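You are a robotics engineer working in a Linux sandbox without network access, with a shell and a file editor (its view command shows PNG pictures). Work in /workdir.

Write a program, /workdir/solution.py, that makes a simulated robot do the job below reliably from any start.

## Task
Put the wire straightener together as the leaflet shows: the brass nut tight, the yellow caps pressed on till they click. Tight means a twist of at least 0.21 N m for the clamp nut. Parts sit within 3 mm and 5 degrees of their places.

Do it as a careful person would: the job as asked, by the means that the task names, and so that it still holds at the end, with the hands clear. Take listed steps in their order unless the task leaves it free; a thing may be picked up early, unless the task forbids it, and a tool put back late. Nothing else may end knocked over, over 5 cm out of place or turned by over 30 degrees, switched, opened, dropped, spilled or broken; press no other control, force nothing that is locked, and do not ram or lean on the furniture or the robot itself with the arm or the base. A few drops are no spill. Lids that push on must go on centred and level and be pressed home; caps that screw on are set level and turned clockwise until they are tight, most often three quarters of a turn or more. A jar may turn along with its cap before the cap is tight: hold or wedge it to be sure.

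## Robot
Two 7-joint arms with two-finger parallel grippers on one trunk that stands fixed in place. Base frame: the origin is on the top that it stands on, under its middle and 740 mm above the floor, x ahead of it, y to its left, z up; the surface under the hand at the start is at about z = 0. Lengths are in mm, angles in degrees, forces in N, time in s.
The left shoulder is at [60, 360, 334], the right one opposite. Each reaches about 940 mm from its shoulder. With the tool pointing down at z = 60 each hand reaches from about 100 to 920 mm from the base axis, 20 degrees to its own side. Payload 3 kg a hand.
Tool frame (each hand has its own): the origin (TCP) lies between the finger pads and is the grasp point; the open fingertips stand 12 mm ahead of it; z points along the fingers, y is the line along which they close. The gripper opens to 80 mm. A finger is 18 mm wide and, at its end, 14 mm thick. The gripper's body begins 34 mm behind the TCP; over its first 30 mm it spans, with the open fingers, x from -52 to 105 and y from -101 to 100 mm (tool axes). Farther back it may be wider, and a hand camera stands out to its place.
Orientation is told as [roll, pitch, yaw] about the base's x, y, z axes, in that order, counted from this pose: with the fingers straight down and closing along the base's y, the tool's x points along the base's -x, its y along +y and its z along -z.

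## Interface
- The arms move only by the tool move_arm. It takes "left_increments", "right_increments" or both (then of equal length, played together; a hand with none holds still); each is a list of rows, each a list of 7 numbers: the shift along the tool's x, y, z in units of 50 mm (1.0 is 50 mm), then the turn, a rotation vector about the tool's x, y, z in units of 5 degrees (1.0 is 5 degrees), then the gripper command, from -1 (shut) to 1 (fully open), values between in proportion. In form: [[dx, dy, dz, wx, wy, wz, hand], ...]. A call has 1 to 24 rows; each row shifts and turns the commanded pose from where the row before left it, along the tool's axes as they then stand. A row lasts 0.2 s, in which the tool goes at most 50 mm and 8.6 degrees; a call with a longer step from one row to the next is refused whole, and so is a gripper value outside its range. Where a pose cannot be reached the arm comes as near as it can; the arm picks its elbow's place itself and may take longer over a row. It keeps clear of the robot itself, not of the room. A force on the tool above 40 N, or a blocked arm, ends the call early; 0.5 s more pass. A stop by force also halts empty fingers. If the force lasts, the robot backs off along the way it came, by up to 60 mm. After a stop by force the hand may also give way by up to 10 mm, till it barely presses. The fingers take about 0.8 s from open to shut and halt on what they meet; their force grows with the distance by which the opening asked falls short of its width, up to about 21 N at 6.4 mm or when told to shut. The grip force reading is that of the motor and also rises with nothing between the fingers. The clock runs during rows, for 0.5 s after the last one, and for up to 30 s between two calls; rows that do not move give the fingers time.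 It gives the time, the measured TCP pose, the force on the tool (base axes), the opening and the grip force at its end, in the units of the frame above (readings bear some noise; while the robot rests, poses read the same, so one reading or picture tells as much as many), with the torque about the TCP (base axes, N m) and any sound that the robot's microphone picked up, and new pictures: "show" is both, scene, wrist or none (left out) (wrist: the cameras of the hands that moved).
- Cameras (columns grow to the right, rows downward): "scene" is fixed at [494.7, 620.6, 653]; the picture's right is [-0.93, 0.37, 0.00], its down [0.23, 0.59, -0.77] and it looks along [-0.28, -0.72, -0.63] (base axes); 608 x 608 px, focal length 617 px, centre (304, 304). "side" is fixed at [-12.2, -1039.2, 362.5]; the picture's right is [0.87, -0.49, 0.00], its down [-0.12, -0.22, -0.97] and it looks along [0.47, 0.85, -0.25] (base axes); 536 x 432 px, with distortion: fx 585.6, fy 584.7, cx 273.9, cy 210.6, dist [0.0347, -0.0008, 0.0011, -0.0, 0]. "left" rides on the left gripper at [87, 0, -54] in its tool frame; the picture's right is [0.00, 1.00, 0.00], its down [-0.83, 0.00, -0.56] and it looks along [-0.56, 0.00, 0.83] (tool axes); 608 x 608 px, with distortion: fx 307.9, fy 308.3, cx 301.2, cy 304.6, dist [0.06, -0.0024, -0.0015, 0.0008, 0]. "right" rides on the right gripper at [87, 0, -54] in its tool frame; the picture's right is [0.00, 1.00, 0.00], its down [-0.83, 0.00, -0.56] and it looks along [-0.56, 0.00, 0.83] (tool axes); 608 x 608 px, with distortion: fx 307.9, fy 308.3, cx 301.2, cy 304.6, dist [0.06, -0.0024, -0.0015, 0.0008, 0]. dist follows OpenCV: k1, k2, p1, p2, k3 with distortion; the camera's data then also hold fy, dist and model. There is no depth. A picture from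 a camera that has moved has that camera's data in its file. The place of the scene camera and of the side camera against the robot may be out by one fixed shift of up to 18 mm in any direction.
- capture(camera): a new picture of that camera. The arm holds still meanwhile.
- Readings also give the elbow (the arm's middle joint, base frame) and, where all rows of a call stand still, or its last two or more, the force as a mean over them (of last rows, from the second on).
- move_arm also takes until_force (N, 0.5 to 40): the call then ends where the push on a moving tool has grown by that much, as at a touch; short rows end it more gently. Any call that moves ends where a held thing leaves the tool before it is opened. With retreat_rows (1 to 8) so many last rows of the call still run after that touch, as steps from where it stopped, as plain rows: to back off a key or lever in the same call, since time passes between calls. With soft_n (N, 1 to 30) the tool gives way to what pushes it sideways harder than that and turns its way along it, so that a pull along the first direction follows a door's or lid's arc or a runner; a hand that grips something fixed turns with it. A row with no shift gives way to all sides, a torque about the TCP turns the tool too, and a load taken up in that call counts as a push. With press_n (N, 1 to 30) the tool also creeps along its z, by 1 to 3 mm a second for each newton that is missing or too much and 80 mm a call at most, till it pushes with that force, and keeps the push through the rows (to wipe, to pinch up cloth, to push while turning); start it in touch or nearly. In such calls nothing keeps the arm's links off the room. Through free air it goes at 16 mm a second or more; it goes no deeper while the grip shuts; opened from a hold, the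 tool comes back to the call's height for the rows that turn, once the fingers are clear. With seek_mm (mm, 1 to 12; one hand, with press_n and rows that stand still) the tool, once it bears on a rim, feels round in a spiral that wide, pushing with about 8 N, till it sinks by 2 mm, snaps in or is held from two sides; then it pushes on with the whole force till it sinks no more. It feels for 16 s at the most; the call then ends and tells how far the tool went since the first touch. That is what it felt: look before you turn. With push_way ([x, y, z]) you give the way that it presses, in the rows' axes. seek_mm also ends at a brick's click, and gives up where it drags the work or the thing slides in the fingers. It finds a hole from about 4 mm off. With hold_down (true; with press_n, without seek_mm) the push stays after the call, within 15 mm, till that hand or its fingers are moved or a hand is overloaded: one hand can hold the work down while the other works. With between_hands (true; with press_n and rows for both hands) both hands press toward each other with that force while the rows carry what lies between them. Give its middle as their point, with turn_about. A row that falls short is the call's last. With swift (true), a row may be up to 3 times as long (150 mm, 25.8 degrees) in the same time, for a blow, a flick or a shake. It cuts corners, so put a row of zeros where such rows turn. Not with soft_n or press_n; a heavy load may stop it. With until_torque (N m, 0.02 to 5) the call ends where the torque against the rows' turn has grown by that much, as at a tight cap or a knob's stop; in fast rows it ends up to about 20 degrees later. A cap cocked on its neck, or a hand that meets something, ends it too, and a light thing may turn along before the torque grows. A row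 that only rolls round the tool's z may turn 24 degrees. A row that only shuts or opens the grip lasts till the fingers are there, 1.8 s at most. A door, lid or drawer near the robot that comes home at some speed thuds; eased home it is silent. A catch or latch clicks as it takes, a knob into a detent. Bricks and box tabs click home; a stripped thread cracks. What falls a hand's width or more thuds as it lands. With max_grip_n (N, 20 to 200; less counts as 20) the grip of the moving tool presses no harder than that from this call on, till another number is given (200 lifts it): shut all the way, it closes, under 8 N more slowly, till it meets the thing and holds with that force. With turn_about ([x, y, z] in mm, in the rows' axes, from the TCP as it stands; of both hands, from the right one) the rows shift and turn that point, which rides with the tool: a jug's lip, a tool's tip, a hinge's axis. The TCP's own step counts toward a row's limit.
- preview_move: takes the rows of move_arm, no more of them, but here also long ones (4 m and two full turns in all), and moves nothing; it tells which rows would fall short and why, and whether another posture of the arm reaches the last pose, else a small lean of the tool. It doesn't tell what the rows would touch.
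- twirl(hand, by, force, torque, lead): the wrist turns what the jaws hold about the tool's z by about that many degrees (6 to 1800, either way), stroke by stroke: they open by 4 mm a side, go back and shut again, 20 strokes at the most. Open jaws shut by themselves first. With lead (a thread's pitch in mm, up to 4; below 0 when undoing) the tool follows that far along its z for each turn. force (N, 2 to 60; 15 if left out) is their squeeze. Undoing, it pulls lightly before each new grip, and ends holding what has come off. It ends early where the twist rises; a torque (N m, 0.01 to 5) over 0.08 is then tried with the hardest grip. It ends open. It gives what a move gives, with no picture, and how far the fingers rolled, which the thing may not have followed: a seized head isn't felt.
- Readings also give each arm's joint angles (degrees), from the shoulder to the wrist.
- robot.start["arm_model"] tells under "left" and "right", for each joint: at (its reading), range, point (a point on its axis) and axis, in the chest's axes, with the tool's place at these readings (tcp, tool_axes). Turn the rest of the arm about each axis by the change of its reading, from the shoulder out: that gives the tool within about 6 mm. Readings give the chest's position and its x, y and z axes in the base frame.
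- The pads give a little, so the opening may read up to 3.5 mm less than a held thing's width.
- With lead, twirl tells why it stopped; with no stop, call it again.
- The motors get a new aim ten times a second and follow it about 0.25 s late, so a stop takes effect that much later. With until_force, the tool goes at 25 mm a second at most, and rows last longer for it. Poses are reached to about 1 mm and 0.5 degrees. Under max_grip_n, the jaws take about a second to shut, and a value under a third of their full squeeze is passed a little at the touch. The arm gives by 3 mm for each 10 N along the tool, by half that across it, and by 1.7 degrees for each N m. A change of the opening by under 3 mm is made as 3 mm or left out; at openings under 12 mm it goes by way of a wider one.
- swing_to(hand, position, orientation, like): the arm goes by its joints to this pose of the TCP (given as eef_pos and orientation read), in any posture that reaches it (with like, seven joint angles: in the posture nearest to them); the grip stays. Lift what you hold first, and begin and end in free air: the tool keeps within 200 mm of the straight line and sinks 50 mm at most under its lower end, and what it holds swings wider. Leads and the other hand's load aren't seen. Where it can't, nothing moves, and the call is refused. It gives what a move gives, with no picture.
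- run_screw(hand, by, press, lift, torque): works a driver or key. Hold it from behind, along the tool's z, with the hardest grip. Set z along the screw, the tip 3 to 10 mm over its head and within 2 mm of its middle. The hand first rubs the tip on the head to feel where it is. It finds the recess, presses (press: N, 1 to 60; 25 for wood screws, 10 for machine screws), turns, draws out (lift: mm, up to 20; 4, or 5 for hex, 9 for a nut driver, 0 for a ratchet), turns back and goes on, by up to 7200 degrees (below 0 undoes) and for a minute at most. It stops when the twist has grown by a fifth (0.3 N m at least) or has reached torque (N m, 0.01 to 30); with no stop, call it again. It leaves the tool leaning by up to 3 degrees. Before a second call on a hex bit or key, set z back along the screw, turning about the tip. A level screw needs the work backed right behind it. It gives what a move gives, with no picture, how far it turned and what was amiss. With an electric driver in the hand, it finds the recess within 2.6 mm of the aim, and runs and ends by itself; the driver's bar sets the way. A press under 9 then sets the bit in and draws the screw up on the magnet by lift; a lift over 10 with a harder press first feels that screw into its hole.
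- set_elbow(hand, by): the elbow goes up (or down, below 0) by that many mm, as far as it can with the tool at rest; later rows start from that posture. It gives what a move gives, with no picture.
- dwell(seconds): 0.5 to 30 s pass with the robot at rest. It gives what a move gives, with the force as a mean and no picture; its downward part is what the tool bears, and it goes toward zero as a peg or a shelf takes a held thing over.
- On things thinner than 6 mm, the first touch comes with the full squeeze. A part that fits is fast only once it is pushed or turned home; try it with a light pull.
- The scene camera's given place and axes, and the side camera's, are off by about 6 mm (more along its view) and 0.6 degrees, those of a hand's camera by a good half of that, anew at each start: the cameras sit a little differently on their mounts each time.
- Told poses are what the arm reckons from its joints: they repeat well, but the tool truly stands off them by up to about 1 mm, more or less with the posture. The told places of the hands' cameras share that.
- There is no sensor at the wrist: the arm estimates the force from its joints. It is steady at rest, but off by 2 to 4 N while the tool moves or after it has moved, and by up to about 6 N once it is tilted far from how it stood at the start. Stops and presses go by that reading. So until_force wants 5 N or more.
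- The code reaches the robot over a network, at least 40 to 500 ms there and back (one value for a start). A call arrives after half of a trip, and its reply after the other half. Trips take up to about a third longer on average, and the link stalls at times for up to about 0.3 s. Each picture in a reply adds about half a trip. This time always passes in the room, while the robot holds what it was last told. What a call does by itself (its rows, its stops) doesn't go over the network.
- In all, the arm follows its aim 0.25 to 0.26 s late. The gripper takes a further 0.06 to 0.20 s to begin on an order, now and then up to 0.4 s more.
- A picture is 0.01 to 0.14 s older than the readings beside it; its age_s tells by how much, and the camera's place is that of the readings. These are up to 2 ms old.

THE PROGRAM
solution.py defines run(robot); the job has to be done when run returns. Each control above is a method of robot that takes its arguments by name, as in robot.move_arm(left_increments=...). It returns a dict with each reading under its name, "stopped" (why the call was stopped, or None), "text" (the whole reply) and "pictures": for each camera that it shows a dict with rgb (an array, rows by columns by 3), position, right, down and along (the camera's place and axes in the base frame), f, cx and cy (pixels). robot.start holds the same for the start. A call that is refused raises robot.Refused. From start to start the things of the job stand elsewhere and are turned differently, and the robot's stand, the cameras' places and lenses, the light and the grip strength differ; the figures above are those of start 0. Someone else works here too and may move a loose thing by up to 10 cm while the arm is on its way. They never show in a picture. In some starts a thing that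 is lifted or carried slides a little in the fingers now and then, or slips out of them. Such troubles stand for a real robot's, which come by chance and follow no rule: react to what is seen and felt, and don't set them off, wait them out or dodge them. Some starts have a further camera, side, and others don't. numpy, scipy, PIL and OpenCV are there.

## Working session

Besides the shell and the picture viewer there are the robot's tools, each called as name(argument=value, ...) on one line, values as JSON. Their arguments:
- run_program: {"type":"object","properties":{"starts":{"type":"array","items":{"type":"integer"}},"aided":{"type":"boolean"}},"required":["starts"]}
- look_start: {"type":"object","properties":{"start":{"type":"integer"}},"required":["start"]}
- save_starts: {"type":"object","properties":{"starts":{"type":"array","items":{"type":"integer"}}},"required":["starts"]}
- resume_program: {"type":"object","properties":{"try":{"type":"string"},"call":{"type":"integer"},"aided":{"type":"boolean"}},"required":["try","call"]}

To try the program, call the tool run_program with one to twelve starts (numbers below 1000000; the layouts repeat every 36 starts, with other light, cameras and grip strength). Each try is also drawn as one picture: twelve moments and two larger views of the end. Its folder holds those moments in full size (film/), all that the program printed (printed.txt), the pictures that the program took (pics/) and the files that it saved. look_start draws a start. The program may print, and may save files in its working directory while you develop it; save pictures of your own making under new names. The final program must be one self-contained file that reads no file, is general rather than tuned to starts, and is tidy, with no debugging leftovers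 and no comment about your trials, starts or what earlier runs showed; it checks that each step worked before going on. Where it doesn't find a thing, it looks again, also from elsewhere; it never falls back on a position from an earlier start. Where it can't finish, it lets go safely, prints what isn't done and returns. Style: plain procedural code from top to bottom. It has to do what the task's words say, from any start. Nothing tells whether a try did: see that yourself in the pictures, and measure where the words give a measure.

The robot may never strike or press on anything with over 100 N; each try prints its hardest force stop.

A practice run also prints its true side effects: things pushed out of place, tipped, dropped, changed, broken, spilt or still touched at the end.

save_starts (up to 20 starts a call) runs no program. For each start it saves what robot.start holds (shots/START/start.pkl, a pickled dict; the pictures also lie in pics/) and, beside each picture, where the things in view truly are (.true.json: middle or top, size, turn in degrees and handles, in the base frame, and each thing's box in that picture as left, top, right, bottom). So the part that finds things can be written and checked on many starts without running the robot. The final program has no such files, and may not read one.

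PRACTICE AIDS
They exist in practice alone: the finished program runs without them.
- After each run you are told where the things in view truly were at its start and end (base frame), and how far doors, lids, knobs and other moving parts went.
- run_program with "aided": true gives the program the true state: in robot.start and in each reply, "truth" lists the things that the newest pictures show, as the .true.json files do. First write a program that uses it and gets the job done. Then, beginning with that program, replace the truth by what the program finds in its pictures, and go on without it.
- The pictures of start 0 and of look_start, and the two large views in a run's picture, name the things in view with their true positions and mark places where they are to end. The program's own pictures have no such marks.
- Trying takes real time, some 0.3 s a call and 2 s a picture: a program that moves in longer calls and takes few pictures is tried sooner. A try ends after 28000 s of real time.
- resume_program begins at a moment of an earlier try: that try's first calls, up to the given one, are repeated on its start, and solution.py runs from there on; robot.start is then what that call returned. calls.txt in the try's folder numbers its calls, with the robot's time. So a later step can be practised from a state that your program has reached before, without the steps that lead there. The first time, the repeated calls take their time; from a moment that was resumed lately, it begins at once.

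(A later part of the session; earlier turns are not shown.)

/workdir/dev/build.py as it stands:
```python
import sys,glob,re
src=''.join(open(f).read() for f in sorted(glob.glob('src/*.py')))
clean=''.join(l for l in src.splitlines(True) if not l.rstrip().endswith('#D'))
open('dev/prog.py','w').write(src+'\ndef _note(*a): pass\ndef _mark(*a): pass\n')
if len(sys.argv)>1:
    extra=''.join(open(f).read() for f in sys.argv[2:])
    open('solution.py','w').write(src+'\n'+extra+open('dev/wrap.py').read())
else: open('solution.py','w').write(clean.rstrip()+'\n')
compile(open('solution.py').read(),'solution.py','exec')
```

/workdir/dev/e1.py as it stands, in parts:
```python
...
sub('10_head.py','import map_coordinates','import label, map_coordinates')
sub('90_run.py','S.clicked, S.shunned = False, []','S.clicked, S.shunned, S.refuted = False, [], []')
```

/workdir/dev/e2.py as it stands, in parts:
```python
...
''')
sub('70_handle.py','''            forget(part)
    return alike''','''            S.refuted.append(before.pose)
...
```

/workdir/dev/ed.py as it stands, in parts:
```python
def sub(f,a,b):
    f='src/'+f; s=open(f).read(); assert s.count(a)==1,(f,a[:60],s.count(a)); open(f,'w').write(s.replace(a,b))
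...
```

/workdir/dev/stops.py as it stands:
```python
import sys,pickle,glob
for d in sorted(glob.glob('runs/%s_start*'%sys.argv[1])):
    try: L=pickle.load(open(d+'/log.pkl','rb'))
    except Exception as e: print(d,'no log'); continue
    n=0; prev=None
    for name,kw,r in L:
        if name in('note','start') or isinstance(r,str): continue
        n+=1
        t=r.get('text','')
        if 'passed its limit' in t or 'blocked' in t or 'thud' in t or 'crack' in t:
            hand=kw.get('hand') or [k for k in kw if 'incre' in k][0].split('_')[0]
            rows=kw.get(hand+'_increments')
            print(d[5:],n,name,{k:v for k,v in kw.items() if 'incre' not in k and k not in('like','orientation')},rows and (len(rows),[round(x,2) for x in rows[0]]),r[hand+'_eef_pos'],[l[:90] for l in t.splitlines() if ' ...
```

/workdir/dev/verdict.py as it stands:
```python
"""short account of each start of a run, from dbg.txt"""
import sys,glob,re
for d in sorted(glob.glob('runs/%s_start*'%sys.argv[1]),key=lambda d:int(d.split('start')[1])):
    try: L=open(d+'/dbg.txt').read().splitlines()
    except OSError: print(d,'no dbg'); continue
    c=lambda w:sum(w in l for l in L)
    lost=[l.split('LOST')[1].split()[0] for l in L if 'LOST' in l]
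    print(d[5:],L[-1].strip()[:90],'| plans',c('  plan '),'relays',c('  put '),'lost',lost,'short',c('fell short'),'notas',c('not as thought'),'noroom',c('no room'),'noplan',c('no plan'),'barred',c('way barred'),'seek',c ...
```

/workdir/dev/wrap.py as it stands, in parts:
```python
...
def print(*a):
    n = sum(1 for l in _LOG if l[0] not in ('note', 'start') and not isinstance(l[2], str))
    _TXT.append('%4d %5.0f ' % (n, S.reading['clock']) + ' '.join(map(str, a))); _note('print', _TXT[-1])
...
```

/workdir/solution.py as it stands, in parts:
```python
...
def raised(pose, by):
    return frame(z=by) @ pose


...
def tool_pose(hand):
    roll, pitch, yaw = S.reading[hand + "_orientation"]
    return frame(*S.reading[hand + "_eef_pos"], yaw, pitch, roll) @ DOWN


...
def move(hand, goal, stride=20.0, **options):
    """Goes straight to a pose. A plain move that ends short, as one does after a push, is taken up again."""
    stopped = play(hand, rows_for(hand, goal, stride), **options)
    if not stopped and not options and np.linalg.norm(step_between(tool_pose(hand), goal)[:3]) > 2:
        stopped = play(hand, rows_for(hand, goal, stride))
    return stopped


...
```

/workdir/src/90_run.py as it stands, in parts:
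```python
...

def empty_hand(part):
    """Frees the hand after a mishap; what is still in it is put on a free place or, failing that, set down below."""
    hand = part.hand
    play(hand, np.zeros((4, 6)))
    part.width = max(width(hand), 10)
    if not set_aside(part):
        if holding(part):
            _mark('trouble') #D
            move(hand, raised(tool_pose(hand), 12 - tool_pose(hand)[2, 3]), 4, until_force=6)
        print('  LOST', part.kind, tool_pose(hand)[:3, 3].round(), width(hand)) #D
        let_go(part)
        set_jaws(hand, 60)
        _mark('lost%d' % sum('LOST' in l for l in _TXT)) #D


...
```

run_program(starts=[80,81,82,83,84,85,86,87,88,89,90,91])

```text
start 80: the program ran to its end; ended at 898 s after 545 calls; force stops 1, the hardest at 40 N; side effects: none; picture: runs/057_start80/film.png
truly, at the start (base frame, mm): roller slide middle [313.0, -319.0, 19.0], turned -132.0 degrees; grooved roller middle [466.0, -72.0, 8.0], turned 64.0 degrees; grooved roller middle [266.0, 444.0, 8.0], turned 166.0 degrees; grooved roller middle [360.0, 290.0, 8.0], turned 103.0 degrees; grooved roller middle [199.0, -24.0, 8.0], turned 156.0 degrees; grooved roller middle [250.0, 144.0, 8.0], turned 4.0 degrees; wire guide middle [392.0, 172.0, 17.0], turned 54.0 degrees; wire guide middle [254.0, 212.0, 17.0], turned -15.0 degrees; clamp nut middle [435.0, -383.0, 18.0], turned 106.0 degrees; stud cap middle [122.0, -6.0, 8.0], turned -178.0 degrees; stud cap middle [493.0, -480.0, 8.0], turned -169.0 degrees; stud cap middle [337.0, -433.0, 8.0], turned -176.0 degrees; stud cap middle [407.0, -270.0, 8.0], turned 162.0 degrees; stud cap middle [233.0, -114.0, 8.0], turned -51.0 degrees; leaflet middle [644.0, -10.0, 133.0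], turned -89.0 degrees
truly, at the end (base frame, mm): roller slide middle [344.0, -50.0, 35.0], turned -90.0 degrees; grooved roller middle [291.0, -114.0, 36.0], turned -10.0 degrees; grooved roller middle [326.0, -18.0, 36.0], turned 120.0 degrees; grooved roller middle [291.0, 14.0, 36.0], turned 163.0 degrees; grooved roller middle [291.0, -50.0, 36.0], turned -174.0 degrees; grooved roller middle [327.0, -82.0, 36.0], turned -72.0 degrees; wire guide middle [309.0, -168.0, 33.0], turned 90.0 degrees; wire guide middle [309.0, 68.0, 33.0], turned -90.0 degrees; clamp nut middle [360.0, -50.0, 46.0], turned 169.0 degrees; stud cap middle [327.0, -82.0, 52.0], turned 165.0 degrees; stud cap middle [291.0, 14.0, 52.0], turned -94.0 degrees; stud cap middle [327.0, -18.0, 52.0], turned -70.0 degrees; stud cap middle [291.0, -114.0, 52.0], turned 162.0 degrees; stud cap middle [291.0, -50.0, 52.0], turned 69.0 degrees
 545   898 The wire straightener is assembled. real 811 s, cpu 34 s

start 81: the program ran to its end; ended at 791 s after 502 calls; force stops 0; side effects: none; picture: runs/057_start81/film.png
truly, at the start (base frame, mm): roller slide middle [292.0, -359.0, 19.0], turned -109.0 degrees; grooved roller middle [186.0, 61.0, 8.0], turned -82.0 degrees; grooved roller middle [293.0, 220.0, 8.0], turned -156.0 degrees; grooved roller middle [377.0, 373.0, 8.0], turned -174.0 degrees; grooved roller middle [210.0, 368.0, 8.0], turned -167.0 degrees; grooved roller middle [416.0, 53.0, 8.0], turned 83.0 degrees; wire guide middle [479.0, 262.0, 17.0], turned -2.0 degrees; wire guide middle [132.0, 195.0, 17.0], turned -56.0 degrees; clamp nut middle [335.0, -112.0, 18.0], turned 104.0 degrees; stud cap middle [227.0, -127.0, 8.0], turned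 111.0 degrees; stud cap middle [462.0, -391.0, 8.0], turned 54.0 degrees; stud cap middle [482.0, 84.0, 8.0], turned -21.0 degrees; stud cap middle [403.0, -64.0, 8.0], turned 142.0 degrees; stud cap middle [285.0, -178.0, 8.0], turned 149.0 degrees; leaflet middle [622.0, 104.0, 133.0], turned -87.0 degrees
truly, at the end (base frame, mm): roller slide middle [344.0, 50.0, 35.0], turned -90.0 degrees; grooved roller middle [327.0, 18.0, 36.0], turned -126.0 degrees; grooved roller middle [291.0, 50.0, 36.0], turned 129.0 degrees; grooved roller middle [291.0, 114.0, 36.0], turned -53.0 degrees; grooved roller middle [327.0, 82.0, 36.0], turned -16.0 degrees; grooved roller middle [291.0, -14.0, 36.0], turned -21.0 degrees; wire guide middle [309.0, -68.0, 33.0], turned -90.0 degrees; wire guide middle [309.0, 168.0, 33.0], turned -90.0 degrees; clamp nut middle [360.0, 50.0, 46.0], turned 107.0 degrees; stud cap middle [327.0, 82.0, 52.0], turned 157.0 degrees; stud cap middle [291.0, -14.0, 52.0], turned 116.0 degrees; stud cap middle [291.0, 50.0, 52.0], turned 24.0 degrees; stud cap middle [291.0, 114.0, 52.0], turned -157.0 degrees; stud cap middle [327.0, 18.0, 52.0], turned 120.0 degrees
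 502   791 The wire straightener is assembled. real 765 s, cpu 39 s

start 82: the program ran to its end; ended at 831 s after 499 calls; force stops 0; side effects: none; picture: runs/057_start82/film.png
truly, at the start (base frame, mm): roller slide middle [606.0, -350.0, 19.0], turned 78.0 degrees; grooved roller middle [419.0, 288.0, 8.0], turned -28.0 degrees; grooved roller middle [247.0, 238.0, 8.0], turned 59.0 degrees; grooved roller middle [232.0, 307.0, 8.0], turned -87.0 degrees; grooved roller middle [200.0, -69.0, 8.0], turned -100.0 degrees; grooved roller middle [246.0, 140.0, 8.0], turned -153.0 degrees; wire guide middle [452.0, 20.0, 17.0], turned -166.0 degrees; wire guide middle [334.0, 291.0, 17.0], turned -112.0 degrees; clamp nut middle [360.0, -395.0, 18.0], turned 95.0 degrees; stud cap middle [350.0, -225.0, 8.0], turned 64.0 degrees; stud cap middle [422.0, -147.0, 8.0], turned 102.0 degrees; stud cap middle [585.0, -443.0, 8.0], turned -49.0 degrees; stud cap middle [226.0, -497.0, 8.0], turned 139.0 degrees; stud cap middle [445.0, -249.0, 8.0], turned 91.0 degrees; leaflet middle [614.0, -18.0, 133.0], turned -95.0 degrees; leaflet middle [921.0, -50.0, 133.0], turned 90.0 degrees
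truly, at the end (base frame, mm): roller slide middle [344.0, -50.0, 35.0], turned -90.0 degrees; grooved roller middle [291.0, -50.0, 36.0], turned -27.0 degrees; grooved roller middle [327.0, -82.0, 36.0], turned -16.0 degrees; grooved roller middle [327.0, -18.0, 36.0], turned 138.0 degrees; grooved roller middle [291.0, -114.0, 36.0], turned -174.0 degrees; grooved roller middle [291.0, 14.0, 36.0], turned -108.0 degrees; wire guide middle [309.0, -168.0, 33.0], turned 90.0 degrees; wire guide middle [309.0, 68.0, 33.0], turned -90.0 degrees; clamp nut middle [360.0, -50.0, 46.0], turned 166.0 degrees; stud cap middle [291.0, -50.0, 52.0], turned 94.0 degrees; stud cap middle [291.0, -114.0, 52.0], turned 72.0 degrees; stud cap middle [327.0, -82.0, 52.0], turned 12.0 degrees; stud cap middle [327.0, -18.0, 52.0], turned -131.0 degrees; stud cap middle [291.0, 14.0, 52.0], turned 61.0 degrees
 499   831 The wire straightener is assembled. real 764 s, cpu 37 s

start 83: the program ran to its end; ended at 898 s after 596 calls; force stops 0; side effects: none; picture: runs/057_start83/film.png
truly, at the start (base frame, mm): roller slide middle [137.0, -173.0, 19.0], turned 114.0 degrees; grooved roller middle [457.0, 606.0, 8.0], turned -49.0 degrees; grooved roller middle [194.0, 143.0, 8.0], turned 83.0 degrees; grooved roller middle [256.0, 519.0, 8.0], turned -74.0 degrees; grooved roller middle [464.0, 442.0, 8.0], turned -9.0 degrees; grooved roller middle [180.0, 304.0, 8.0], turned 153.0 degrees; wire guide middle [143.0, 227.0, 17.0], turned 41.0 degrees; wire guide middle [347.0, 373.0, 17.0], turned 113.0 degrees; clamp nut middle [434.0, 193.0, 18.0], turned -158.0 degrees; stud cap middle [384.0, -170.0, 8.0], turned 93.0 degrees; stud cap middle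 [435.0, -218.0, 8.0], turned 55.0 degrees; stud cap middle [557.0, -159.0, 8.0], turned -26.0 degrees; stud cap middle [186.0, 86.0, 8.0], turned -14.0 degrees; stud cap middle [398.0, -27.0, 8.0], turned -56.0 degrees; leaflet middle [625.0, 92.0, 133.0], turned -92.0 degrees
truly, at the end (base frame, mm): roller slide middle [344.0, 150.0, 35.0], turned -90.0 degrees; grooved roller middle [291.0, 150.0, 36.0], turned -94.0 degrees; grooved roller middle [291.0, 86.0, 36.0], turned 22.0 degrees; grooved roller middle [327.0, 118.0, 36.0], turned -119.0 degrees; grooved roller middle [291.0, 214.0, 36.0], turned -84.0 degrees; grooved roller middle [327.0, 182.0, 36.0], turned -162.0 degrees; wire guide middle [309.0, 268.0, 33.0], turned 90.0 degrees; wire guide middle [309.0, 32.0, 33.0], turned 89.0 degrees; clamp nut middle [360.0, 150.0, 46.0], turned -166.0 degrees; stud cap middle [291.0, 214.0, 52.0], turned 138.0 degrees; stud cap middle [291.0, 86.0, 52.0], turned 98.0 degrees; stud cap middle [327.0, 182.0, 52.0], turned 109.0 degrees; stud cap middle [327.0, 118.0, 52.0], turned -16.0 degrees; stud cap middle [291.0, 150.0, 52.0], turned -87.0 degrees
 596   898 The wire straightener is assembled. real 826 s, cpu 43 s

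start 84: the program ran to its end; ended at 874 s after 542 calls; force stops 1, the hardest at 40 N; side effects: none; picture: runs/057_start84/film.png
truly, at the start (base frame, mm): roller slide middle [181.0, -208.0, 19.0], turned -9.0 degrees; grooved roller middle [345.0, 325.0, 8.0], turned 126.0 degrees; grooved roller middle [253.0, 299.0, 8.0], turned -96.0 degrees; grooved roller middle [82.0, 225.0, 8.0], turned 27.0 degrees; grooved roller middle [166.0, 257.0, 8.0], turned 102.0 degrees; grooved roller middle [263.0, 450.0, 8.0], turned -65.0 degrees; wire guide middle [165.0, 28.0, 17.0], turned -53.0 degrees; wire guide middle [360.0, 404.0, 17.0], turned 128.0 degrees; clamp nut middle [450.0, -108.0, 18.0], turned 118.0 degrees; stud cap middle [353.0, -62.0, 8.0], turned -27.0 degrees; stud cap middle [374.0, -281.0, 8.0], turned -38.0 degrees; stud cap middle [101.0, -45.0, 8.0], turned 113.0 degrees; stud cap middle [184.0, -32.0, 8.0], turned -108.0 degrees; stud cap middle [429.0, 117.0, 8.0], turned 40.0 degrees; leaflet middle [579.0, 197.0, 133.0], turned -94.0 degrees
truly, at the end (base frame, mm): roller slide middle [294.0, 100.0, 35.0], turned -90.0 degrees; grooved roller middle [241.0, 36.0, 36.0], turned 126.0 degrees; grooved roller middle [241.0, 100.0, 36.0], turned 159.0 degrees; grooved roller middle [277.0, 132.0, 36.0], turned 132.0 degrees; grooved roller middle [277.0, 68.0, 36.0], turned -152.0 degrees; grooved roller middle [241.0, 164.0, 36.0], turned 175.0 degrees; wire guide middle [259.0, -18.0, 33.0], turned 90.0 degrees; wire guide middle [259.0, 218.0, 33.0], turned 90.0 degrees; clamp nut middle [310.0, 100.0, 46.0], turned 149.0 degrees; stud cap middle [241.0, 36.0, 52.0], turned 49.0 degrees; stud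 cap middle [277.0, 68.0, 52.0], turned -69.0 degrees; stud cap middle [277.0, 132.0, 52.0], turned -112.0 degrees; stud cap middle [241.0, 164.0, 52.0], turned -47.0 degrees; stud cap middle [241.0, 100.0, 52.0], turned 102.0 degrees
 541   874 The wire straightener is assembled. real 812 s, cpu 43 s

start 85: the program ran to its end; ended at 1046 s after 564 calls; force stops 0; side effects: none; picture: runs/057_start85/film.png
truly, at the start (base frame, mm): roller slide middle [409.0, -364.0, 19.0], turned 129.0 degrees; grooved roller middle [282.0, 297.0, 8.0], turned 123.0 degrees; grooved roller middle [195.0, 377.0, 8.0], turned 62.0 degrees; grooved roller middle [125.0, 251.0, 8.0], turned -25.0 degrees; grooved roller middle [350.0, 433.0, 8.0], turned -71.0 degrees; grooved roller middle [125.0, 114.0, 8.0], turned 115.0 degrees; wire guide middle [367.0, 171.0, 17.0], turned 3.0 degrees; wire guide middle [233.0, 461.0, 17.0], turned 147.0 degrees; clamp nut middle [323.0, -107.0, 18.0], turned -177.0 degrees; stud cap middle [426.0, -27.0, 8.0], turned 111.0 degrees; stud cap middle [184.0, 71.0, 8.0], turned -174.0 degrees; stud cap middle [309.0, -252.0, 8.0], turned -53.0 degrees; stud cap middle [364.0, -5.0, 8.0], turned -94.0 degrees; stud cap middle [414.0, 85.0, 8.0], turned 16.0 degrees; leaflet middle [589.0, 182.0, 133.0], turned -91.0 degrees
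truly, at the end (base frame, mm): roller slide middle [294.0, 100.0, 35.0], turned -90.0 degrees; grooved roller middle [241.0, 36.0, 36.0], turned 106.0 degrees; grooved roller middle [277.0, 68.0, 36.0], turned 17.0 degrees; grooved roller middle [277.0, 132.0, 36.0], turned 65.0 degrees; grooved roller middle [241.0, 164.0, 36.0], turned -145.0 degrees; grooved roller middle [241.0, 100.0, 36.0], turned 24.0 degrees; wire guide middle [259.0, -18.0, 33.0], turned 90.0 degrees; wire guide middle [259.0, 218.0, 33.0], turned -90.0 degrees; clamp nut middle [310.0, 100.0, 46.0], turned -38.0 degrees; stud cap middle [241.0, 36.0, 52.0], turned 126.0 degrees; stud cap middle [277.0, 68.0, 52.0], turned 66.0 degrees; stud cap middle [277.0, 132.0, 52.0], turned 22.0 degrees; stud cap middle [241.0, 164.0, 52.0], turned -20.0 degrees; stud cap middle [241.0, 100.0, 52.0], turned 45.0 degrees
 563  1046 The wire straightener is assembled. real 950 s, cpu 49 s

start 86: the program ran to its end; ended at 768 s after 489 calls; force stops 0; side effects: none; picture: runs/057_start86/film.png
truly, at the start (base frame, mm): roller slide middle [399.0, -255.0, 19.0], turned -93.0 degrees; grooved roller middle [450.0, 67.0, 8.0], turned -179.0 degrees; grooved roller middle [232.0, 279.0, 8.0], turned 22.0 degrees; grooved roller middle [303.0, 404.0, 8.0], turned 96.0 degrees; grooved roller middle [439.0, 208.0, 8.0], turned -179.0 degrees; grooved roller middle [591.0, 283.0, 8.0], turned 70.0 degrees; wire guide middle [217.0, 145.0, 17.0], turned -40.0 degrees; wire guide middle [296.0, 292.0, 17.0], turned -72.0 degrees; clamp nut middle [434.0, -127.0, 18.0], turned -44.0 degrees; stud cap middle [175.0, -191.0, 8.0], turned -65.0 degrees; stud cap middle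 [207.0, 61.0, 8.0], turned 169.0 degrees; stud cap middle [489.0, -385.0, 8.0], turned -92.0 degrees; stud cap middle [235.0, -97.0, 8.0], turned -110.0 degrees; stud cap middle [383.0, -379.0, 8.0], turned 69.0 degrees; leaflet middle [640.0, 3.0, 133.0], turned -88.0 degrees
truly, at the end (base frame, mm): roller slide middle [344.0, 50.0, 35.0], turned -90.0 degrees; grooved roller middle [291.0, 50.0, 36.0], turned -168.0 degrees; grooved roller middle [327.0, 18.0, 36.0], turned -114.0 degrees; grooved roller middle [327.0, 83.0, 36.0], turned 82.0 degrees; grooved roller middle [291.0, -14.0, 36.0], turned 104.0 degrees; grooved roller middle [291.0, 114.0, 36.0], turned 74.0 degrees; wire guide middle [309.0, -68.0, 33.0], turned -90.0 degrees; wire guide middle [309.0, 168.0, 33.0], turned -90.0 degrees; clamp nut middle [360.0, 50.0, 46.0], turned -84.0 degrees; stud cap middle [327.0, 19.0, 52.0], turned -65.0 degrees; stud cap middle [291.0, 114.0, 52.0], turned -148.0 degrees; stud cap middle [291.0, 50.0, 52.0], turned -32.0 degrees; stud cap middle [291.0, -14.0, 52.0], turned -169.0 degrees; stud cap middle [327.0, 83.0, 52.0], turned 160.0 degrees
 489   768 The wire straightener is assembled. real 731 s, cpu 36 s

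start 87: the program ran to its end; ended at 968 s after 519 calls; force stops 0; side effects: none; picture: runs/057_start87/film.png
truly, at the start (base frame, mm): roller slide middle [390.0, -264.0, 19.0], turned 100.0 degrees; grooved roller middle [407.0, 47.0, 8.0], turned -153.0 degrees; grooved roller middle [183.0, 16.0, 8.0], turned -166.0 degrees; grooved roller middle [445.0, 135.0, 8.0], turned 14.0 degrees; grooved roller middle [212.0, 203.0, 8.0], turned -104.0 degrees; grooved roller middle [431.0, 356.0, 8.0], turned 35.0 degrees; wire guide middle [356.0, 244.0, 17.0], turned 158.0 degrees; wire guide middle [173.0, 271.0, 17.0], turned 6.0 degrees; clamp nut middle [116.0, -162.0, 18.0], turned 83.0 degrees; stud cap middle [113.0, 34.0, 8.0], turned 52.0 degrees; stud cap middle [425.0, -159.0, 8.0], turned -20.0 degrees; stud cap middle [472.0, 45.0, 8.0], turned 102.0 degrees; stud cap middle [366.0, -171.0, 8.0], turned -140.0 degrees; stud cap middle [216.0, -257.0, 8.0], turned -53.0 degrees; leaflet middle [614.0, 52.0, 133.0], turned -92.0 degrees; leaflet middle [921.0, 50.0, 133.0], turned 90.0 degrees
truly, at the end (base frame, mm): roller slide middle [344.0, 50.0, 35.0], turned -90.0 degrees; grooved roller middle [291.0, 50.0, 36.0], turned -167.0 degrees; grooved roller middle [327.0, 18.0, 36.0], turned 150.0 degrees; grooved roller middle [291.0, -14.0, 36.0], turned -92.0 degrees; grooved roller middle [291.0, 114.0, 36.0], turned -104.0 degrees; grooved roller middle [327.0, 82.0, 36.0], turned 35.0 degrees; wire guide middle [309.0, -68.0, 33.0], turned 91.0 degrees; wire guide middle [309.0, 168.0, 33.0], turned -89.0 degrees; clamp nut middle [360.0, 50.0, 46.0], turned 88.0 degrees; stud cap middle [327.0, 82.0,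 52.0], turned 21.0 degrees; stud cap middle [291.0, 50.0, 52.0], turned -20.0 degrees; stud cap middle [291.0, 114.0, 52.0], turned 146.0 degrees; stud cap middle [291.0, -14.0, 52.0], turned -140.0 degrees; stud cap middle [327.0, 18.0, 52.0], turned -23.0 degrees
 519   968 The wire straightener is assembled. real 857 s, cpu 38 s

start 88: the program ran to its end; ended at 927 s after 538 calls; force stops 0; side effects: none; picture: runs/057_start88/film.png
truly, at the start (base frame, mm): roller slide middle [293.0, -520.0, 19.0], turned 82.0 degrees; grooved roller middle [474.0, -29.0, 8.0], turned 10.0 degrees; grooved roller middle [212.0, 47.0, 8.0], turned 78.0 degrees; grooved roller middle [388.0, 412.0, 8.0], turned 1.0 degrees; grooved roller middle [268.0, 333.0, 8.0], turned -114.0 degrees; grooved roller middle [206.0, 129.0, 8.0], turned 166.0 degrees; wire guide middle [533.0, 324.0, 17.0], turned 50.0 degrees; wire guide middle [379.0, 109.0, 17.0], turned -93.0 degrees; clamp nut middle [469.0, -495.0, 18.0], turned -114.0 degrees; stud cap middle [448.0, 39.0, 8.0], turned 121.0 degrees; stud cap middle [216.0, -139.0, 8.0], turned 24.0 degrees; stud cap middle [425.0, -205.0, 8.0], turned 99.0 degrees; stud cap middle [417.0, -325.0, 8.0], turned 86.0 degrees; stud cap middle [196.0, -336.0, 8.0], turned -19.0 degrees; leaflet middle [618.0, -33.0, 133.0], turned -90.0 degrees
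truly, at the end (base frame, mm): roller slide middle [344.0, -50.0, 35.0], turned -90.0 degrees; grooved roller middle [291.0, -114.0, 36.0], turned -95.0 degrees; grooved roller middle [291.0, 14.0, 36.0], turned -177.0 degrees; grooved roller middle [327.0, -82.0, 36.0], turned -14.0 degrees; grooved roller middle [327.0, -18.0, 36.0], turned -158.0 degrees; grooved roller middle [291.0, -50.0, 36.0], turned 106.0 degrees; wire guide middle [309.0, -168.0, 33.0], turned -89.0 degrees; wire guide middle [309.0, 68.0, 33.0], turned -89.0 degrees; clamp nut middle [360.0, -50.0, 46.0], turned -35.0 degrees; stud cap middle [291.0, 14.0, 52.0], turned 75.0 degrees; stud cap middle [327.0, -82.0, 52.0], turned -54.0 degrees; stud cap middle [291.0, -50.0, 52.0], turned 99.0 degrees; stud cap middle [291.0, -114.0, 52.0], turned 87.0 degrees; stud cap middle [327.0, -18.0, 52.0], turned 40.0 degrees
 538   927 The wire straightener is assembled. real 846 s, cpu 37 s

start 89: the program ran to its end; ended at 870 s after 498 calls; force stops 0; side effects: none; picture: runs/057_start89/film.png
truly, at the start (base frame, mm): roller slide middle [434.0, -66.0, 19.0], turned -83.0 degrees; grooved roller middle [190.0, 17.0, 8.0], turned 158.0 degrees; grooved roller middle [442.0, 92.0, 8.0], turned -128.0 degrees; grooved roller middle [247.0, 254.0, 8.0], turned 99.0 degrees; grooved roller middle [382.0, 258.0, 8.0], turned 82.0 degrees; grooved roller middle [526.0, 411.0, 8.0], turned -80.0 degrees; wire guide middle [381.0, 372.0, 17.0], turned -36.0 degrees; wire guide middle [469.0, 309.0, 17.0], turned -35.0 degrees; clamp nut middle [114.0, -248.0, 18.0], turned -13.0 degrees; stud cap middle [285.0, -428.0, 8.0], turned -37.0 degrees; stud cap middle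 [246.0, -64.0, 8.0], turned -7.0 degrees; stud cap middle [212.0, -180.0, 8.0], turned 156.0 degrees; stud cap middle [326.0, -183.0, 8.0], turned -100.0 degrees; stud cap middle [450.0, -161.0, 8.0], turned 115.0 degrees; leaflet middle [642.0, 2.0, 133.0], turned -89.0 degrees
truly, at the end (base frame, mm): roller slide middle [344.0, 49.0, 35.0], turned -90.0 degrees; grooved roller middle [327.0, 18.0, 36.0], turned 113.0 degrees; grooved roller middle [291.0, -14.0, 36.0], turned 142.0 degrees; grooved roller middle [327.0, 81.0, 36.0], turned 9.0 degrees; grooved roller middle [291.0, 114.0, 36.0], turned 142.0 degrees; grooved roller middle [291.0, 50.0, 36.0], turned -96.0 degrees; wire guide middle [309.0, 168.0, 33.0], turned -91.0 degrees; wire guide middle [309.0, -68.0, 33.0], turned -90.0 degrees; clamp nut middle [360.0, 50.0, 46.0], turned -176.0 degrees; stud cap middle [327.0, 81.0, 52.0], turned 54.0 degrees; stud cap middle [327.0, 17.0, 52.0], turned -98.0 degrees; stud cap middle [291.0, 50.0, 52.0], turned 170.0 degrees; stud cap middle [291.0, 114.0, 52.0], turned -85.0 degrees; stud cap middle [291.0, -14.0, 52.0], turned 144.0 degrees
 498   870 The wire straightener is assembled. real 803 s, cpu 36 s

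start 90: the program ran to its end; ended at 913 s after 575 calls; force stops 1, the hardest at 40 N; side effects: none; picture: runs/057_start90/film.png
truly, at the start (base frame, mm): roller slide middle [327.0, -509.0, 19.0], turned 19.0 degrees; grooved roller middle [559.0, 170.0, 8.0], turned -105.0 degrees; grooved roller middle [129.0, 216.0, 8.0], turned -177.0 degrees; grooved roller middle [192.0, 143.0, 8.0], turned -125.0 degrees; grooved roller middle [236.0, 248.0, 8.0], turned 42.0 degrees; grooved roller middle [423.0, -174.0, 8.0], turned -130.0 degrees; wire guide middle [417.0, 152.0, 17.0], turned 67.0 degrees; wire guide middle [519.0, 258.0, 17.0], turned -179.0 degrees; clamp nut middle [323.0, -292.0, 18.0], turned 40.0 degrees; stud cap middle [214.0, -266.0, 8.0], turned -50.0 degrees; stud cap middle [455.0, -14.0, 8.0], turned 61.0 degrees; stud cap middle [235.0, -374.0, 8.0], turned -85.0 degrees; stud cap middle [450.0, -254.0, 8.0], turned 145.0 degrees; stud cap middle [242.0, -199.0, 8.0], turned 119.0 degrees; leaflet middle [617.0, -130.0, 133.0], turned -92.0 degrees; leaflet middle [921.0, -100.0, 133.0], turned 90.0 degrees
truly, at the end (base frame, mm): roller slide middle [344.0, -100.0, 35.0], turned -90.0 degrees; grooved roller middle [291.0, -164.0, 36.0], turned 165.0 degrees; grooved roller middle [328.0, -68.0, 36.0], turned 93.0 degrees; grooved roller middle [291.0, -36.0, 36.0], turned -80.0 degrees; grooved roller middle [327.0, -132.0, 36.0], turned -48.0 degrees; grooved roller middle [291.0, -100.0, 36.0], turned -131.0 degrees; wire guide middle [309.0, 18.0, 33.0], turned 90.0 degrees; wire guide middle [309.0, -218.0, 33.0], turned 90.0 degrees; clamp nut middle [360.0, -100.0, 46.0], turned 29.0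 degrees; stud cap middle [327.0, -132.0, 52.0], turned -19.0 degrees; stud cap middle [291.0, -164.0, 52.0], turned 30.0 degrees; stud cap middle [327.0, -68.0, 52.0], turned 149.0 degrees; stud cap middle [291.0, -100.0, 52.0], turned 114.0 degrees; stud cap middle [291.0, -36.0, 52.0], turned 59.0 degrees
 573   913 The wire straightener is assembled. real 824 s, cpu 45 s

start 91: the program ran to its end; ended at 1028 s after 554 calls; force stops 0; side effects: none; picture: runs/057_start91/film.png
truly, at the start (base frame, mm): roller slide middle [347.0, -139.0, 19.0], turned -1.0 degrees; grooved roller middle [332.0, 388.0, 8.0], turned 9.0 degrees; grooved roller middle [234.0, 476.0, 8.0], turned -150.0 degrees; grooved roller middle [334.0, 452.0, 8.0], turned -99.0 degrees; grooved roller middle [479.0, 18.0, 8.0], turned 132.0 degrees; grooved roller middle [231.0, 21.0, 8.0], turned 63.0 degrees; wire guide middle [116.0, 107.0, 17.0], turned 177.0 degrees; wire guide middle [400.0, 232.0, 17.0], turned -127.0 degrees; clamp nut middle [505.0, -397.0, 18.0], turned -161.0 degrees; stud cap middle [440.0, -199.0, 8.0], turned -55.0 degrees; stud cap middle [151.0, -170.0, 8.0], turned -142.0 degrees; stud cap middle [433.0, -256.0, 8.0], turned -107.0 degrees; stud cap middle [297.0, -355.0, 8.0], turned -90.0 degrees; stud cap middle [238.0, -217.0, 8.0], turned -32.0 degrees; leaflet middle [627.0, -1.0, 133.0], turned -91.0 degrees; leaflet middle [921.0, 50.0, 133.0], turned 90.0 degrees
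truly, at the end (base frame, mm): roller slide middle [344.0, 50.0, 35.0], turned -90.0 degrees; grooved roller middle [291.0, 114.0, 36.0], turned 132.0 degrees; grooved roller middle [327.0, 82.0, 36.0], turned 135.0 degrees; grooved roller middle [327.0, 18.0, 36.0], turned -155.0 degrees; grooved roller middle [291.0, -14.0, 36.0], turned 177.0 degrees; grooved roller middle [291.0, 50.0, 36.0], turned 78.0 degrees; wire guide middle [309.0, 168.0, 33.0], turned 90.0 degrees; wire guide middle [309.0, -68.0, 33.0], turned 89.0 degrees; clamp nut middle [360.0, 50.0, 46.0], turned -98.0 degrees; stud cap middle [291.0, 114.0, 52.0], turned -23.0 degrees; stud cap middle [327.0, 82.0, 52.0], turned -54.0 degrees; stud cap middle [291.0, -14.0, 52.0], turned -107.0 degrees; stud cap middle [291.0, 50.0, 52.0], turned -73.0 degrees; stud cap middle [327.0, 18.0, 52.0], turned -32.0 degrees
 551  1027 The wire straightener is assembled. real 863 s, cpu 35 s
```

```bash
cd /workdir && cp dev/solution_056.py solution.py && python3 dev/verdict.py 057 | cut -c1-220; python3 dev/stops.py 057 | cut -c1-260; for s in 80 81 82 83 84 85 86 87 88 89 90 91; do echo "== $s"; grep -h "LOST\|no plan\|not as thought\|fell short\|no room\|seek\|stray\|feel\|found\|pushed" runs/057_start$s/dbg.txt | cut -c1-130; done
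```

```text
057_start80 545   898 The wire straightener is assembled. | plans 15 relays 1 lost [] short 0 notas 0 noroom 0 noplan 0 barred 0 seek 5 pushed 2
057_start81 502   791 The wire straightener is assembled. | plans 16 relays 1 lost ['roller'] short 0 notas 0 noroom 0 noplan 0 barred 0 seek 4 pushed 0
057_start82 499   831 The wire straightener is assembled. | plans 14 relays 0 lost [] short 0 notas 0 noroom 0 noplan 0 barred 0 seek 1 pushed 0
057_start83 596   898 The wire straightener is assembled. | plans 18 relays 3 lost [] short 0 notas 1 noroom 0 noplan 0 barred 0 seek 1 pushed 1
057_start84 541   874 The wire straightener is assembled. | plans 16 relays 2 lost [] short 0 notas 0 noroom 0 noplan 0 barred 0 seek 0 pushed 1
057_start85 563  1046 The wire straightener is assembled. | plans 17 relays 2 lost [] short 0 notas 1 noroom 0 noplan 0 barred 0 seek 5 pushed 0
057_start86 489   768 The wire straightener is assembled. | plans 15 relays 0 lost ['roller'] short 0 notas 0 noroom 0 noplan 0 barred 0 seek 2 pushed 0
057_start87 519   968 The wire straightener is assembled. | plans 16 relays 1 lost ['roller'] short 0 notas 0 noroom 0 noplan 0 barred 0 seek 2 pushed 0
057_start88 538   927 The wire straightener is assembled. | plans 16 relays 1 lost [] short 0 notas 1 noroom 0 noplan 0 barred 0 seek 2 pushed 1
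057_start89 498   870 The wire straightener is assembled. | plans 15 relays 1 lost [] short 0 notas 0 noroom 0 noplan 0 barred 0 seek 2 pushed 1
057_start90 573   913 The wire straightener is assembled. | plans 18 relays 3 lost ['cap'] short 0 notas 0 noroom 0 noplan 0 barred 0 seek 0 pushed 0
057_start91 551  1027 The wire straightener is assembled. | plans 18 relays 0 lost ['roller', 'cap'] short 2 notas 0 noroom 0 noplan 0 barred 0 seek 1 pushed 1
057_start80 439 move_arm {'press_n': 30} (8, [0.0, 0.0, 0.0, 0.0, 0.0, 0.0, -1.0]) [326.7, -81.8, 59.5] ['stopped in row 5 (right hand): the force on the tool passed its limit at 40 N (the reading']
057_start84 470 move_arm {'press_n': 30} (8, [0.0, 0.0, 0.0, 0.0, 0.0, 0.0, -1.0]) [277.3, 131.2, 59.7] ['stopped in row 3 (left hand): the force on the tool passed its limit at 40 N (the readings']
057_start90 524 move_arm {'press_n': 30} (8, [0.0, 0.0, 0.0, 0.0, 0.0, 0.0, -1.0]) [327.6, -68.5, 55.6] ['heard: snap', 'stopped in row 4 (left hand): the force on the tool passed its limit at 40 N (the readings']
== 80
  91   120     seek [0.8 0.2 0.3] [-0.5, -0.9, -1.2]
 338   607     seek [ 0.8  0.5 -1.8] [-1.1, 2.4, 5.1]
 388   680     seek [ 3.1  0.1 -4.1] [-1.2, 2.4, 1.3]
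 396   694     seek [ 1.9  0.2 -5.8] [-0.9, 1.7, 2.5]
 404   706     seek [ 1.6 -0.2 -4. ] [-1.9, 0.7, 1.7]
 420   728     found cap (0, 0) [441.   2.   0.] 0 0.9
 505   842     pushed guide 15 -0.4 [-3.5, 5.9, 14.3]
 539   890     pushed guide 15 -0.6 [-4.4, -3.9, 13.7]
== 81
 220   409   LOST roller [187.  61.  90.] 0.0
 233   423     found roller (0, 0) [186.  61.   0.] 0 0.92
 256   461     seek [ 0.8 -0.3  0.1] [1.2, 0.0, 2.2]
 309   530     found roller (0, 0) [439.   0.   0.] 0 0.7
 357   598     seek [ 0.8 -0.6 -2. ] [-0.8, -1.4, 1.9]
 402   657     seek [ 0.7  0.1 -1.4] [0.8, -1.3, 1.4]
 449   722     seek [ 1.6  0.  -1.4] [0.8, 0.7, 1.2]
== 82
 332   605     seek [ 1.   0.5 -1.3] [-2.0, -3.5, 1.0]
== 83
 107   132     not as thought nut (0, 0)
 119   144     found nut (0, 0) [485. 263.   0.] 0 0.62
 246   434     pushed roller 15 0.5 [-2.3, 0.9, 14.0]
 348   572     found roller (0, 0) [320. -60.   0.] 0 0.86
 366   599     seek [-0.2  0.   0.9] [1.0, -0.4, -1.5]
 490   762     found cap (0, 0) [318. -61.   0.] 0 0.94
 569   862     found guide (0, 0) [320. -59.   0.] 125 0.88
== 84
 283   519     found roller (0, 0) [ 322. -120.    0.] 0 0.84
 336   596     found roller (0, 0) [ 322. -119.    0.] 0 0.85
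 506   823    refused swing_to it found no way there; nothing moved
 533   863     pushed guide 15 -0.4 [-1.7, -1.1, 11.7]
== 85
 105   153     not as thought nut (0, 0)
 115   166     found nut (0, 0) [ 382. -141.    0.] 0 0.67
 234   493    refused swing_to it found no way there; nothing moved
 294   603     found roller (0, 0) [380. -79.   0.] 0 0.87
 317   642     seek [ 1.2 -0.4 -0.5] [1.1, 0.1, -0.9]
 355   707     found roller (0, 0) [380. -81.   0.] 0 0.88
 373   738     seek [ 0.8 -0.1 -0.1] [0.9, -0.6, 0.2]
 414   803     seek [ 0.3  0.2 -0.1] [0.6, -1.4, 0.8]
 463   884     seek [ 1.8 -0.2 -1.9] [1.0, -1.2, 1.1]
 497   940     seek [ 0.9  0.6 -1.6] [0.5, -1.8, -0.2]
== 86
  94   116     seek [0.1 0.7 0.8] [-0.9, -0.6, -3.6]
 172   354   LOST roller [451.  69.  86.] 0.0
 184   367     found roller (0, 0) [449.  68.   0.] 0 0.82
 440   706     seek [ 0.5 -0.4 -1.3] [-0.6, 0.2, 2.2]
== 87
 199   451   LOST roller [407.  48.  85.] 0.0
 214   471     found roller (0, 0) [413.  59.   0.] 0 0.94
 323   647     seek [ 0.8 -0.7 -2.1] [0.4, 0.4, 2.0]
 422   811     seek [ 1.9  0.7 -4.8] [0.8, -0.7, -0.6]
 494   928     found guide (0, 0) [199.   1.   0.] -5 0.88
== 88
  81   104     not as thought slide (0, 0)
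  97   124     found slide (0, 0) [ 310. -439.    0.] 173 0.88
 351   654     seek [ 0.3 -0.7 -0.7] [0.9, -0.8, 7.0]
 374   693     seek [ 0.7 -0.4 -1.9] [0.1, 0.3, -0.5]
 459   816     found cap (0, 0) [202.  -2.   0.] 0 0.93
 531   918     pushed guide 15 0.2 [-3.9, 1.5, 12.9]
== 89
 126   179     found nut (0, 0) [439.   1.   0.] 0 0.63
 326   604     seek [ 0.4  0.7 -2. ] [-0.5, 0.0, 1.6]
 434   776     seek [ 0.9 -0.  -1.2] [-1.2, -7.1, 12.4]
 492   861     pushed guide 15 0.0 [-2.5, -6.1, 14.4]
== 90
 287   508     found roller (0, 0) [320. 121.   0.] 0 0.86
 381   637    refused swing_to it found no way there; nothing moved
 404   672    refused swing_to it found no way there; nothing moved
 413   688   LOST cap [ 235. -373.   94.] 0.0
 429   710     found cap (0, 180) [ 178. -393.    0.] 0 0.94
 463   758     found cap (0, 90) [321. 116.   0.] 149 0.93
 502   817     found cap (0, 0) [320. 120.   0.] 0 0.96
== 91
 228   502   LOST roller [322. 258.  95.] 0.0
 239   517     found roller (0, 0) [323. 269.   0.] 0 0.89
 258   551     seek [0.1 0.6 0.2] [-0.4, 0.3, -0.1]
 271   573    refused swing_to it found no way there; nothing moved
 275   582     fell short [ 0.4 -0.6 26.5 -0.2 -0.  -0.2]
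 277   584    refused swing_to it found no way there; nothing moved
 279   591    refused swing_to it found no way there; nothing moved
 283   601     fell short [ 0.4 -0.3 25.9 -0.   0.  -0. ]
 457   881   LOST cap [ 151. -170.   78.] 0.0
 469   897     found cap (0, 0) [ 148. -172.    0.] 0 0.91
 545  1018     pushed guide 15 -0.7 [-0.8, -4.5, 15.2]
```

```bash
cd /workdir && for s in 80 81 82 83 84 85 86 87 88 89 90 91; do echo "== $s $(grep -h 'stroke' runs/057_start$s/dbg.txt | tail -1 | cut -c1-80) | $(grep -h 'seen nut' runs/057_start$s/dbg.txt | sed 's/.*seen nut//' | tr '\n' ';')"; done; cat dev/resume.py; grep -n "^[0-9]* " runs/056_start85/calls.txt | sed -n 114,175p | cut -d: -f2 | tr '\n' ';'
```

```text
== 80  158   355     stroke 48 38.9 0.31 31.0 |  0.79 [0.2 0.1 4. ]; 0.64 [0.1 0.1 0.6]; 0.63 [0.2 0.  0.2]; 0.72 [ 0.1 -0.1  0.4];
== 81  156   328     stroke 48 36.8 0.32 31.0 |  0.62 [-0.  -0.1  3.6]; 0.54 [-0.1 -0.2  0.6]; 0.56 [-0.2 -0.2  0.3]; 0.71 [-0.1  0.   0.5];
== 82  185   395     stroke 48 34.9 0.51 30.9 |  0.56 [ 0.1 -0.1  4.1]; 0.46 [ 0.1 -0.1  0.6]; 0.32 [ 0.1 -0.1  0.2]; 0.52 [ 0.2 -0.  -0.1];
== 83  181   350     stroke 48 20.8 0.15 31.0 |  0.57 [-0.2 -0.1  4.2]; 0.51 [-0.2 -0.2  0.8]; 0.45 [ 0.2 -0.1 -0.1]; 0.52 [ 0.  -0.1  0.2];
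== 84  164   352     stroke 48 27.9 0.17 31.2 |  0.69 [ 0.2 -0.1  3.8]; 0.47 [0.  0.1 0.8]; 0.63 [0.  0.1 0.4]; 0.74 [0.  0.  0.5];
== 85  176   403     stroke 48 38.9 0.33 30.9 |  0.62 [0.3 0.1 3.9]; 0.43 [0.1 0.1 0.7]; 0.55 [0.2 0.2 0.2]; 0.48 [ 0.2 -0.   0.5];
== 86  156   335     stroke 48 43.8 0.1 30.9 |  0.7 [ 0.1 -0.1  3.8]; 0.58 [-0.2  0.2  0.4]; 0.55 [-0.2 -0.2  0.1]; 0.69 [-0.2 -0.   0.2];
== 87  158   387     stroke 48 40.2 0.3 30.7 |  0.63 [ 0.1 -0.2  4.1]; 0.61 [ 0.  -0.2  0.4]; 0.73 [-0.2 -0.3  0.2]; 0.7 [-0.2  0.1  0.4];
== 88  191   402     stroke 48 41.0 0.35 30.8 |  0.6 [ 0.1 -0.2  4. ]; 0.66 [ 0.1 -0.2  0.5]; 0.54 [ 0.4  0.  -0. ]; 0.57 [ 0.3 -0.1  0. ];
== 89  188   408     stroke 48 44.6 -0.02 31.0 |  0.76 [-0.3  0.2  3.7]; 0.73 [-0.2  0.1  0.8]; 0.62 [0.2 0.3 0.2]; 0.68 [-0.   0.2  0.3];
== 90  164   342     stroke 48 21.0 -0.09 30.8 |  0.59 [-0.1 -0.2  3.7]; 0.6 [-0.3 -0.1  0.5]; 0.77 [-0.3 -0.1  0.1]; 0.69 [-0.3  0.1  0.1];
== 91  165   403     stroke 48 32.3 -0.04 31.2 |  0.72 [-0.2  0.1  3.6]; 0.5 [-0.5  0.2  0.9]; 0.43 [-0.5  0.2  0.2]; 0.69 [-0.5  0.1  0.3];
import sys,pickle,base64,zlib,subprocess
run,label=sys.argv[1:3]
L=pickle.load(open(f'runs/{run}/log.pkl','rb'))
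M=[l[1] for l in L if l[0]=='note' and l[1][0]=='state']
m=[m for m in M if m[1]==label]
if not m: print([(m[1],m[2]) for m in M]); sys.exit()
m=m[int(__import__("os").environ.get("K",0))]
open('/tmp/state.py','w').write('_STATE=%r\n'%base64.b64encode(zlib.compress(m[3])))
subprocess.run(['python3','dev/build.py','dbg','/tmp/state.py',*sys.argv[3:]]); off=int(open(f'runs/{run}/calls.txt').read().strip().split('\n')[-1].split()[0])-sum(1 for l in L if l[0] not in('note','start') and not isinstance(l[2],str)); print('call',m[2]+off)
114 169.7 s move_arm;115 171.7 s move_arm;116 237.8 s twirl;117 238.1 s capture;118 239.8 s move_arm;119 243.3 s move_arm;120 244.3 s move_arm;121 310.1 s twirl;122 310.5 s capture;123 312.2 s move_arm;124 314.6 s move_arm;125 315.7 s move_arm;126 317.3 s move_arm;127 321.1 s move_arm;128 322.6 s move_arm;129 325.6 s move_arm;130 326.7 s move_arm;131 328.3 s move_arm;132 332.1 s move_arm;133 334.0 s move_arm;134 336.8 s move_arm;135 337.9 s move_arm;136 339.3 s move_arm;137 343.1 s move_arm;138 344.6 s move_arm;139 347.7 s move_arm;140 348.8 s move_arm;141 350.2 s move_arm;142 354.0 s move_arm;143 355.9 s move_arm;144 358.7 s move_arm;145 359.8 s move_arm;146 361.2 s move_arm;147 363.2 s move_arm;148 364.7 s move_arm;149 366.5 s move_arm;150 367.5 s move_arm;151 369.4 s move_arm;152 371.5 s move_arm;153 372.9 s move_arm;154 374.8 s move_arm;155 375.8 s move_arm;156 377.2 s move_arm;157 379.3 s move_arm;158 380.7 s move_arm;159 382.5 s move_arm;160 383.6 s move_arm;161 383.9 s capture;162 385.4 s move_arm;163 386.7 s move_arm;164 387.0 s capture;165 390.5 s move_arm;166 392.1 s swing_to;167 393.7 s swing_to;168 394.1 s capture;169 397.4 s move_arm;170 397.8 s capture;171 400.1 s move_arm;172 402.6 s move_arm;173 404.4 s move_arm;174 406.2 s swing_to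;175 408.1 s swing_to;
```

```bash
cd /workdir && cat > /tmp/e.py <<'EOF'
import sys; sys.path.insert(0,'dev')
from ed import *
sub('70_handle.py', '''            move(hand, raised(tool_pose(hand), 12 - tool_pose(hand)[2, 3]), 4, until_force=6)
''', '''            move(hand, raised(tool_pose(hand), 12 - tool_pose(hand)[2, 3]), 4, until_force=6)
        else:
            print(f"A {part.kind} slipped out of the fingers.")
''') if 'def empty_hand' in open('src/70_handle.py').read() else sub('90_run.py', '''            move(hand, raised(tool_pose(hand), 12 - tool_pose(hand)[2, 3]), 4, until_force=6)
''', '''            move(hand, raised(tool_pose(hand), 12 - tool_pose(hand)[2, 3]), 4, until_force=6)
        else:
            print(f"A {part.kind} slipped out of the fingers.")
''')
EOF
python3 /tmp/e.py && python3 dev/build.py && diff dev/solution_056.py solution.py; cp solution.py dev/solution_058.py; rm -rf dev/src_058; cp -r src dev/src_058; grep -n -A15 "^def empty_hand" solution.py; grep -c "#D\|_mark\|_TXT\|open(" solution.py
```

```text
1681a1682,1683
>         else:
>             print(f"A {part.kind} slipped out of the fingers.")
1674:def empty_hand(part):
1675-    """Frees the hand after a mishap; what is still in it is put on a free place or, failing that, set down below."""
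1676-    hand = part.hand
1677-    play(hand, np.zeros((4, 6)))
1678-    part.width = max(width(hand), 10)
1679-    if not set_aside(part):
1680-        if holding(part):
1681-            move(hand, raised(tool_pose(hand), 12 - tool_pose(hand)[2, 3]), 4, until_force=6)
1682-        else:
1683-            print(f"A {part.kind} slipped out of the fingers.")
1684-        let_go(part)
1685-        set_jaws(hand, 60)
1686-
1687-
1688-def carry_out(plan, seat):
1689-    """Brings the plan's part to its seat or to a free place; tells whether it is fitted."""
0
```

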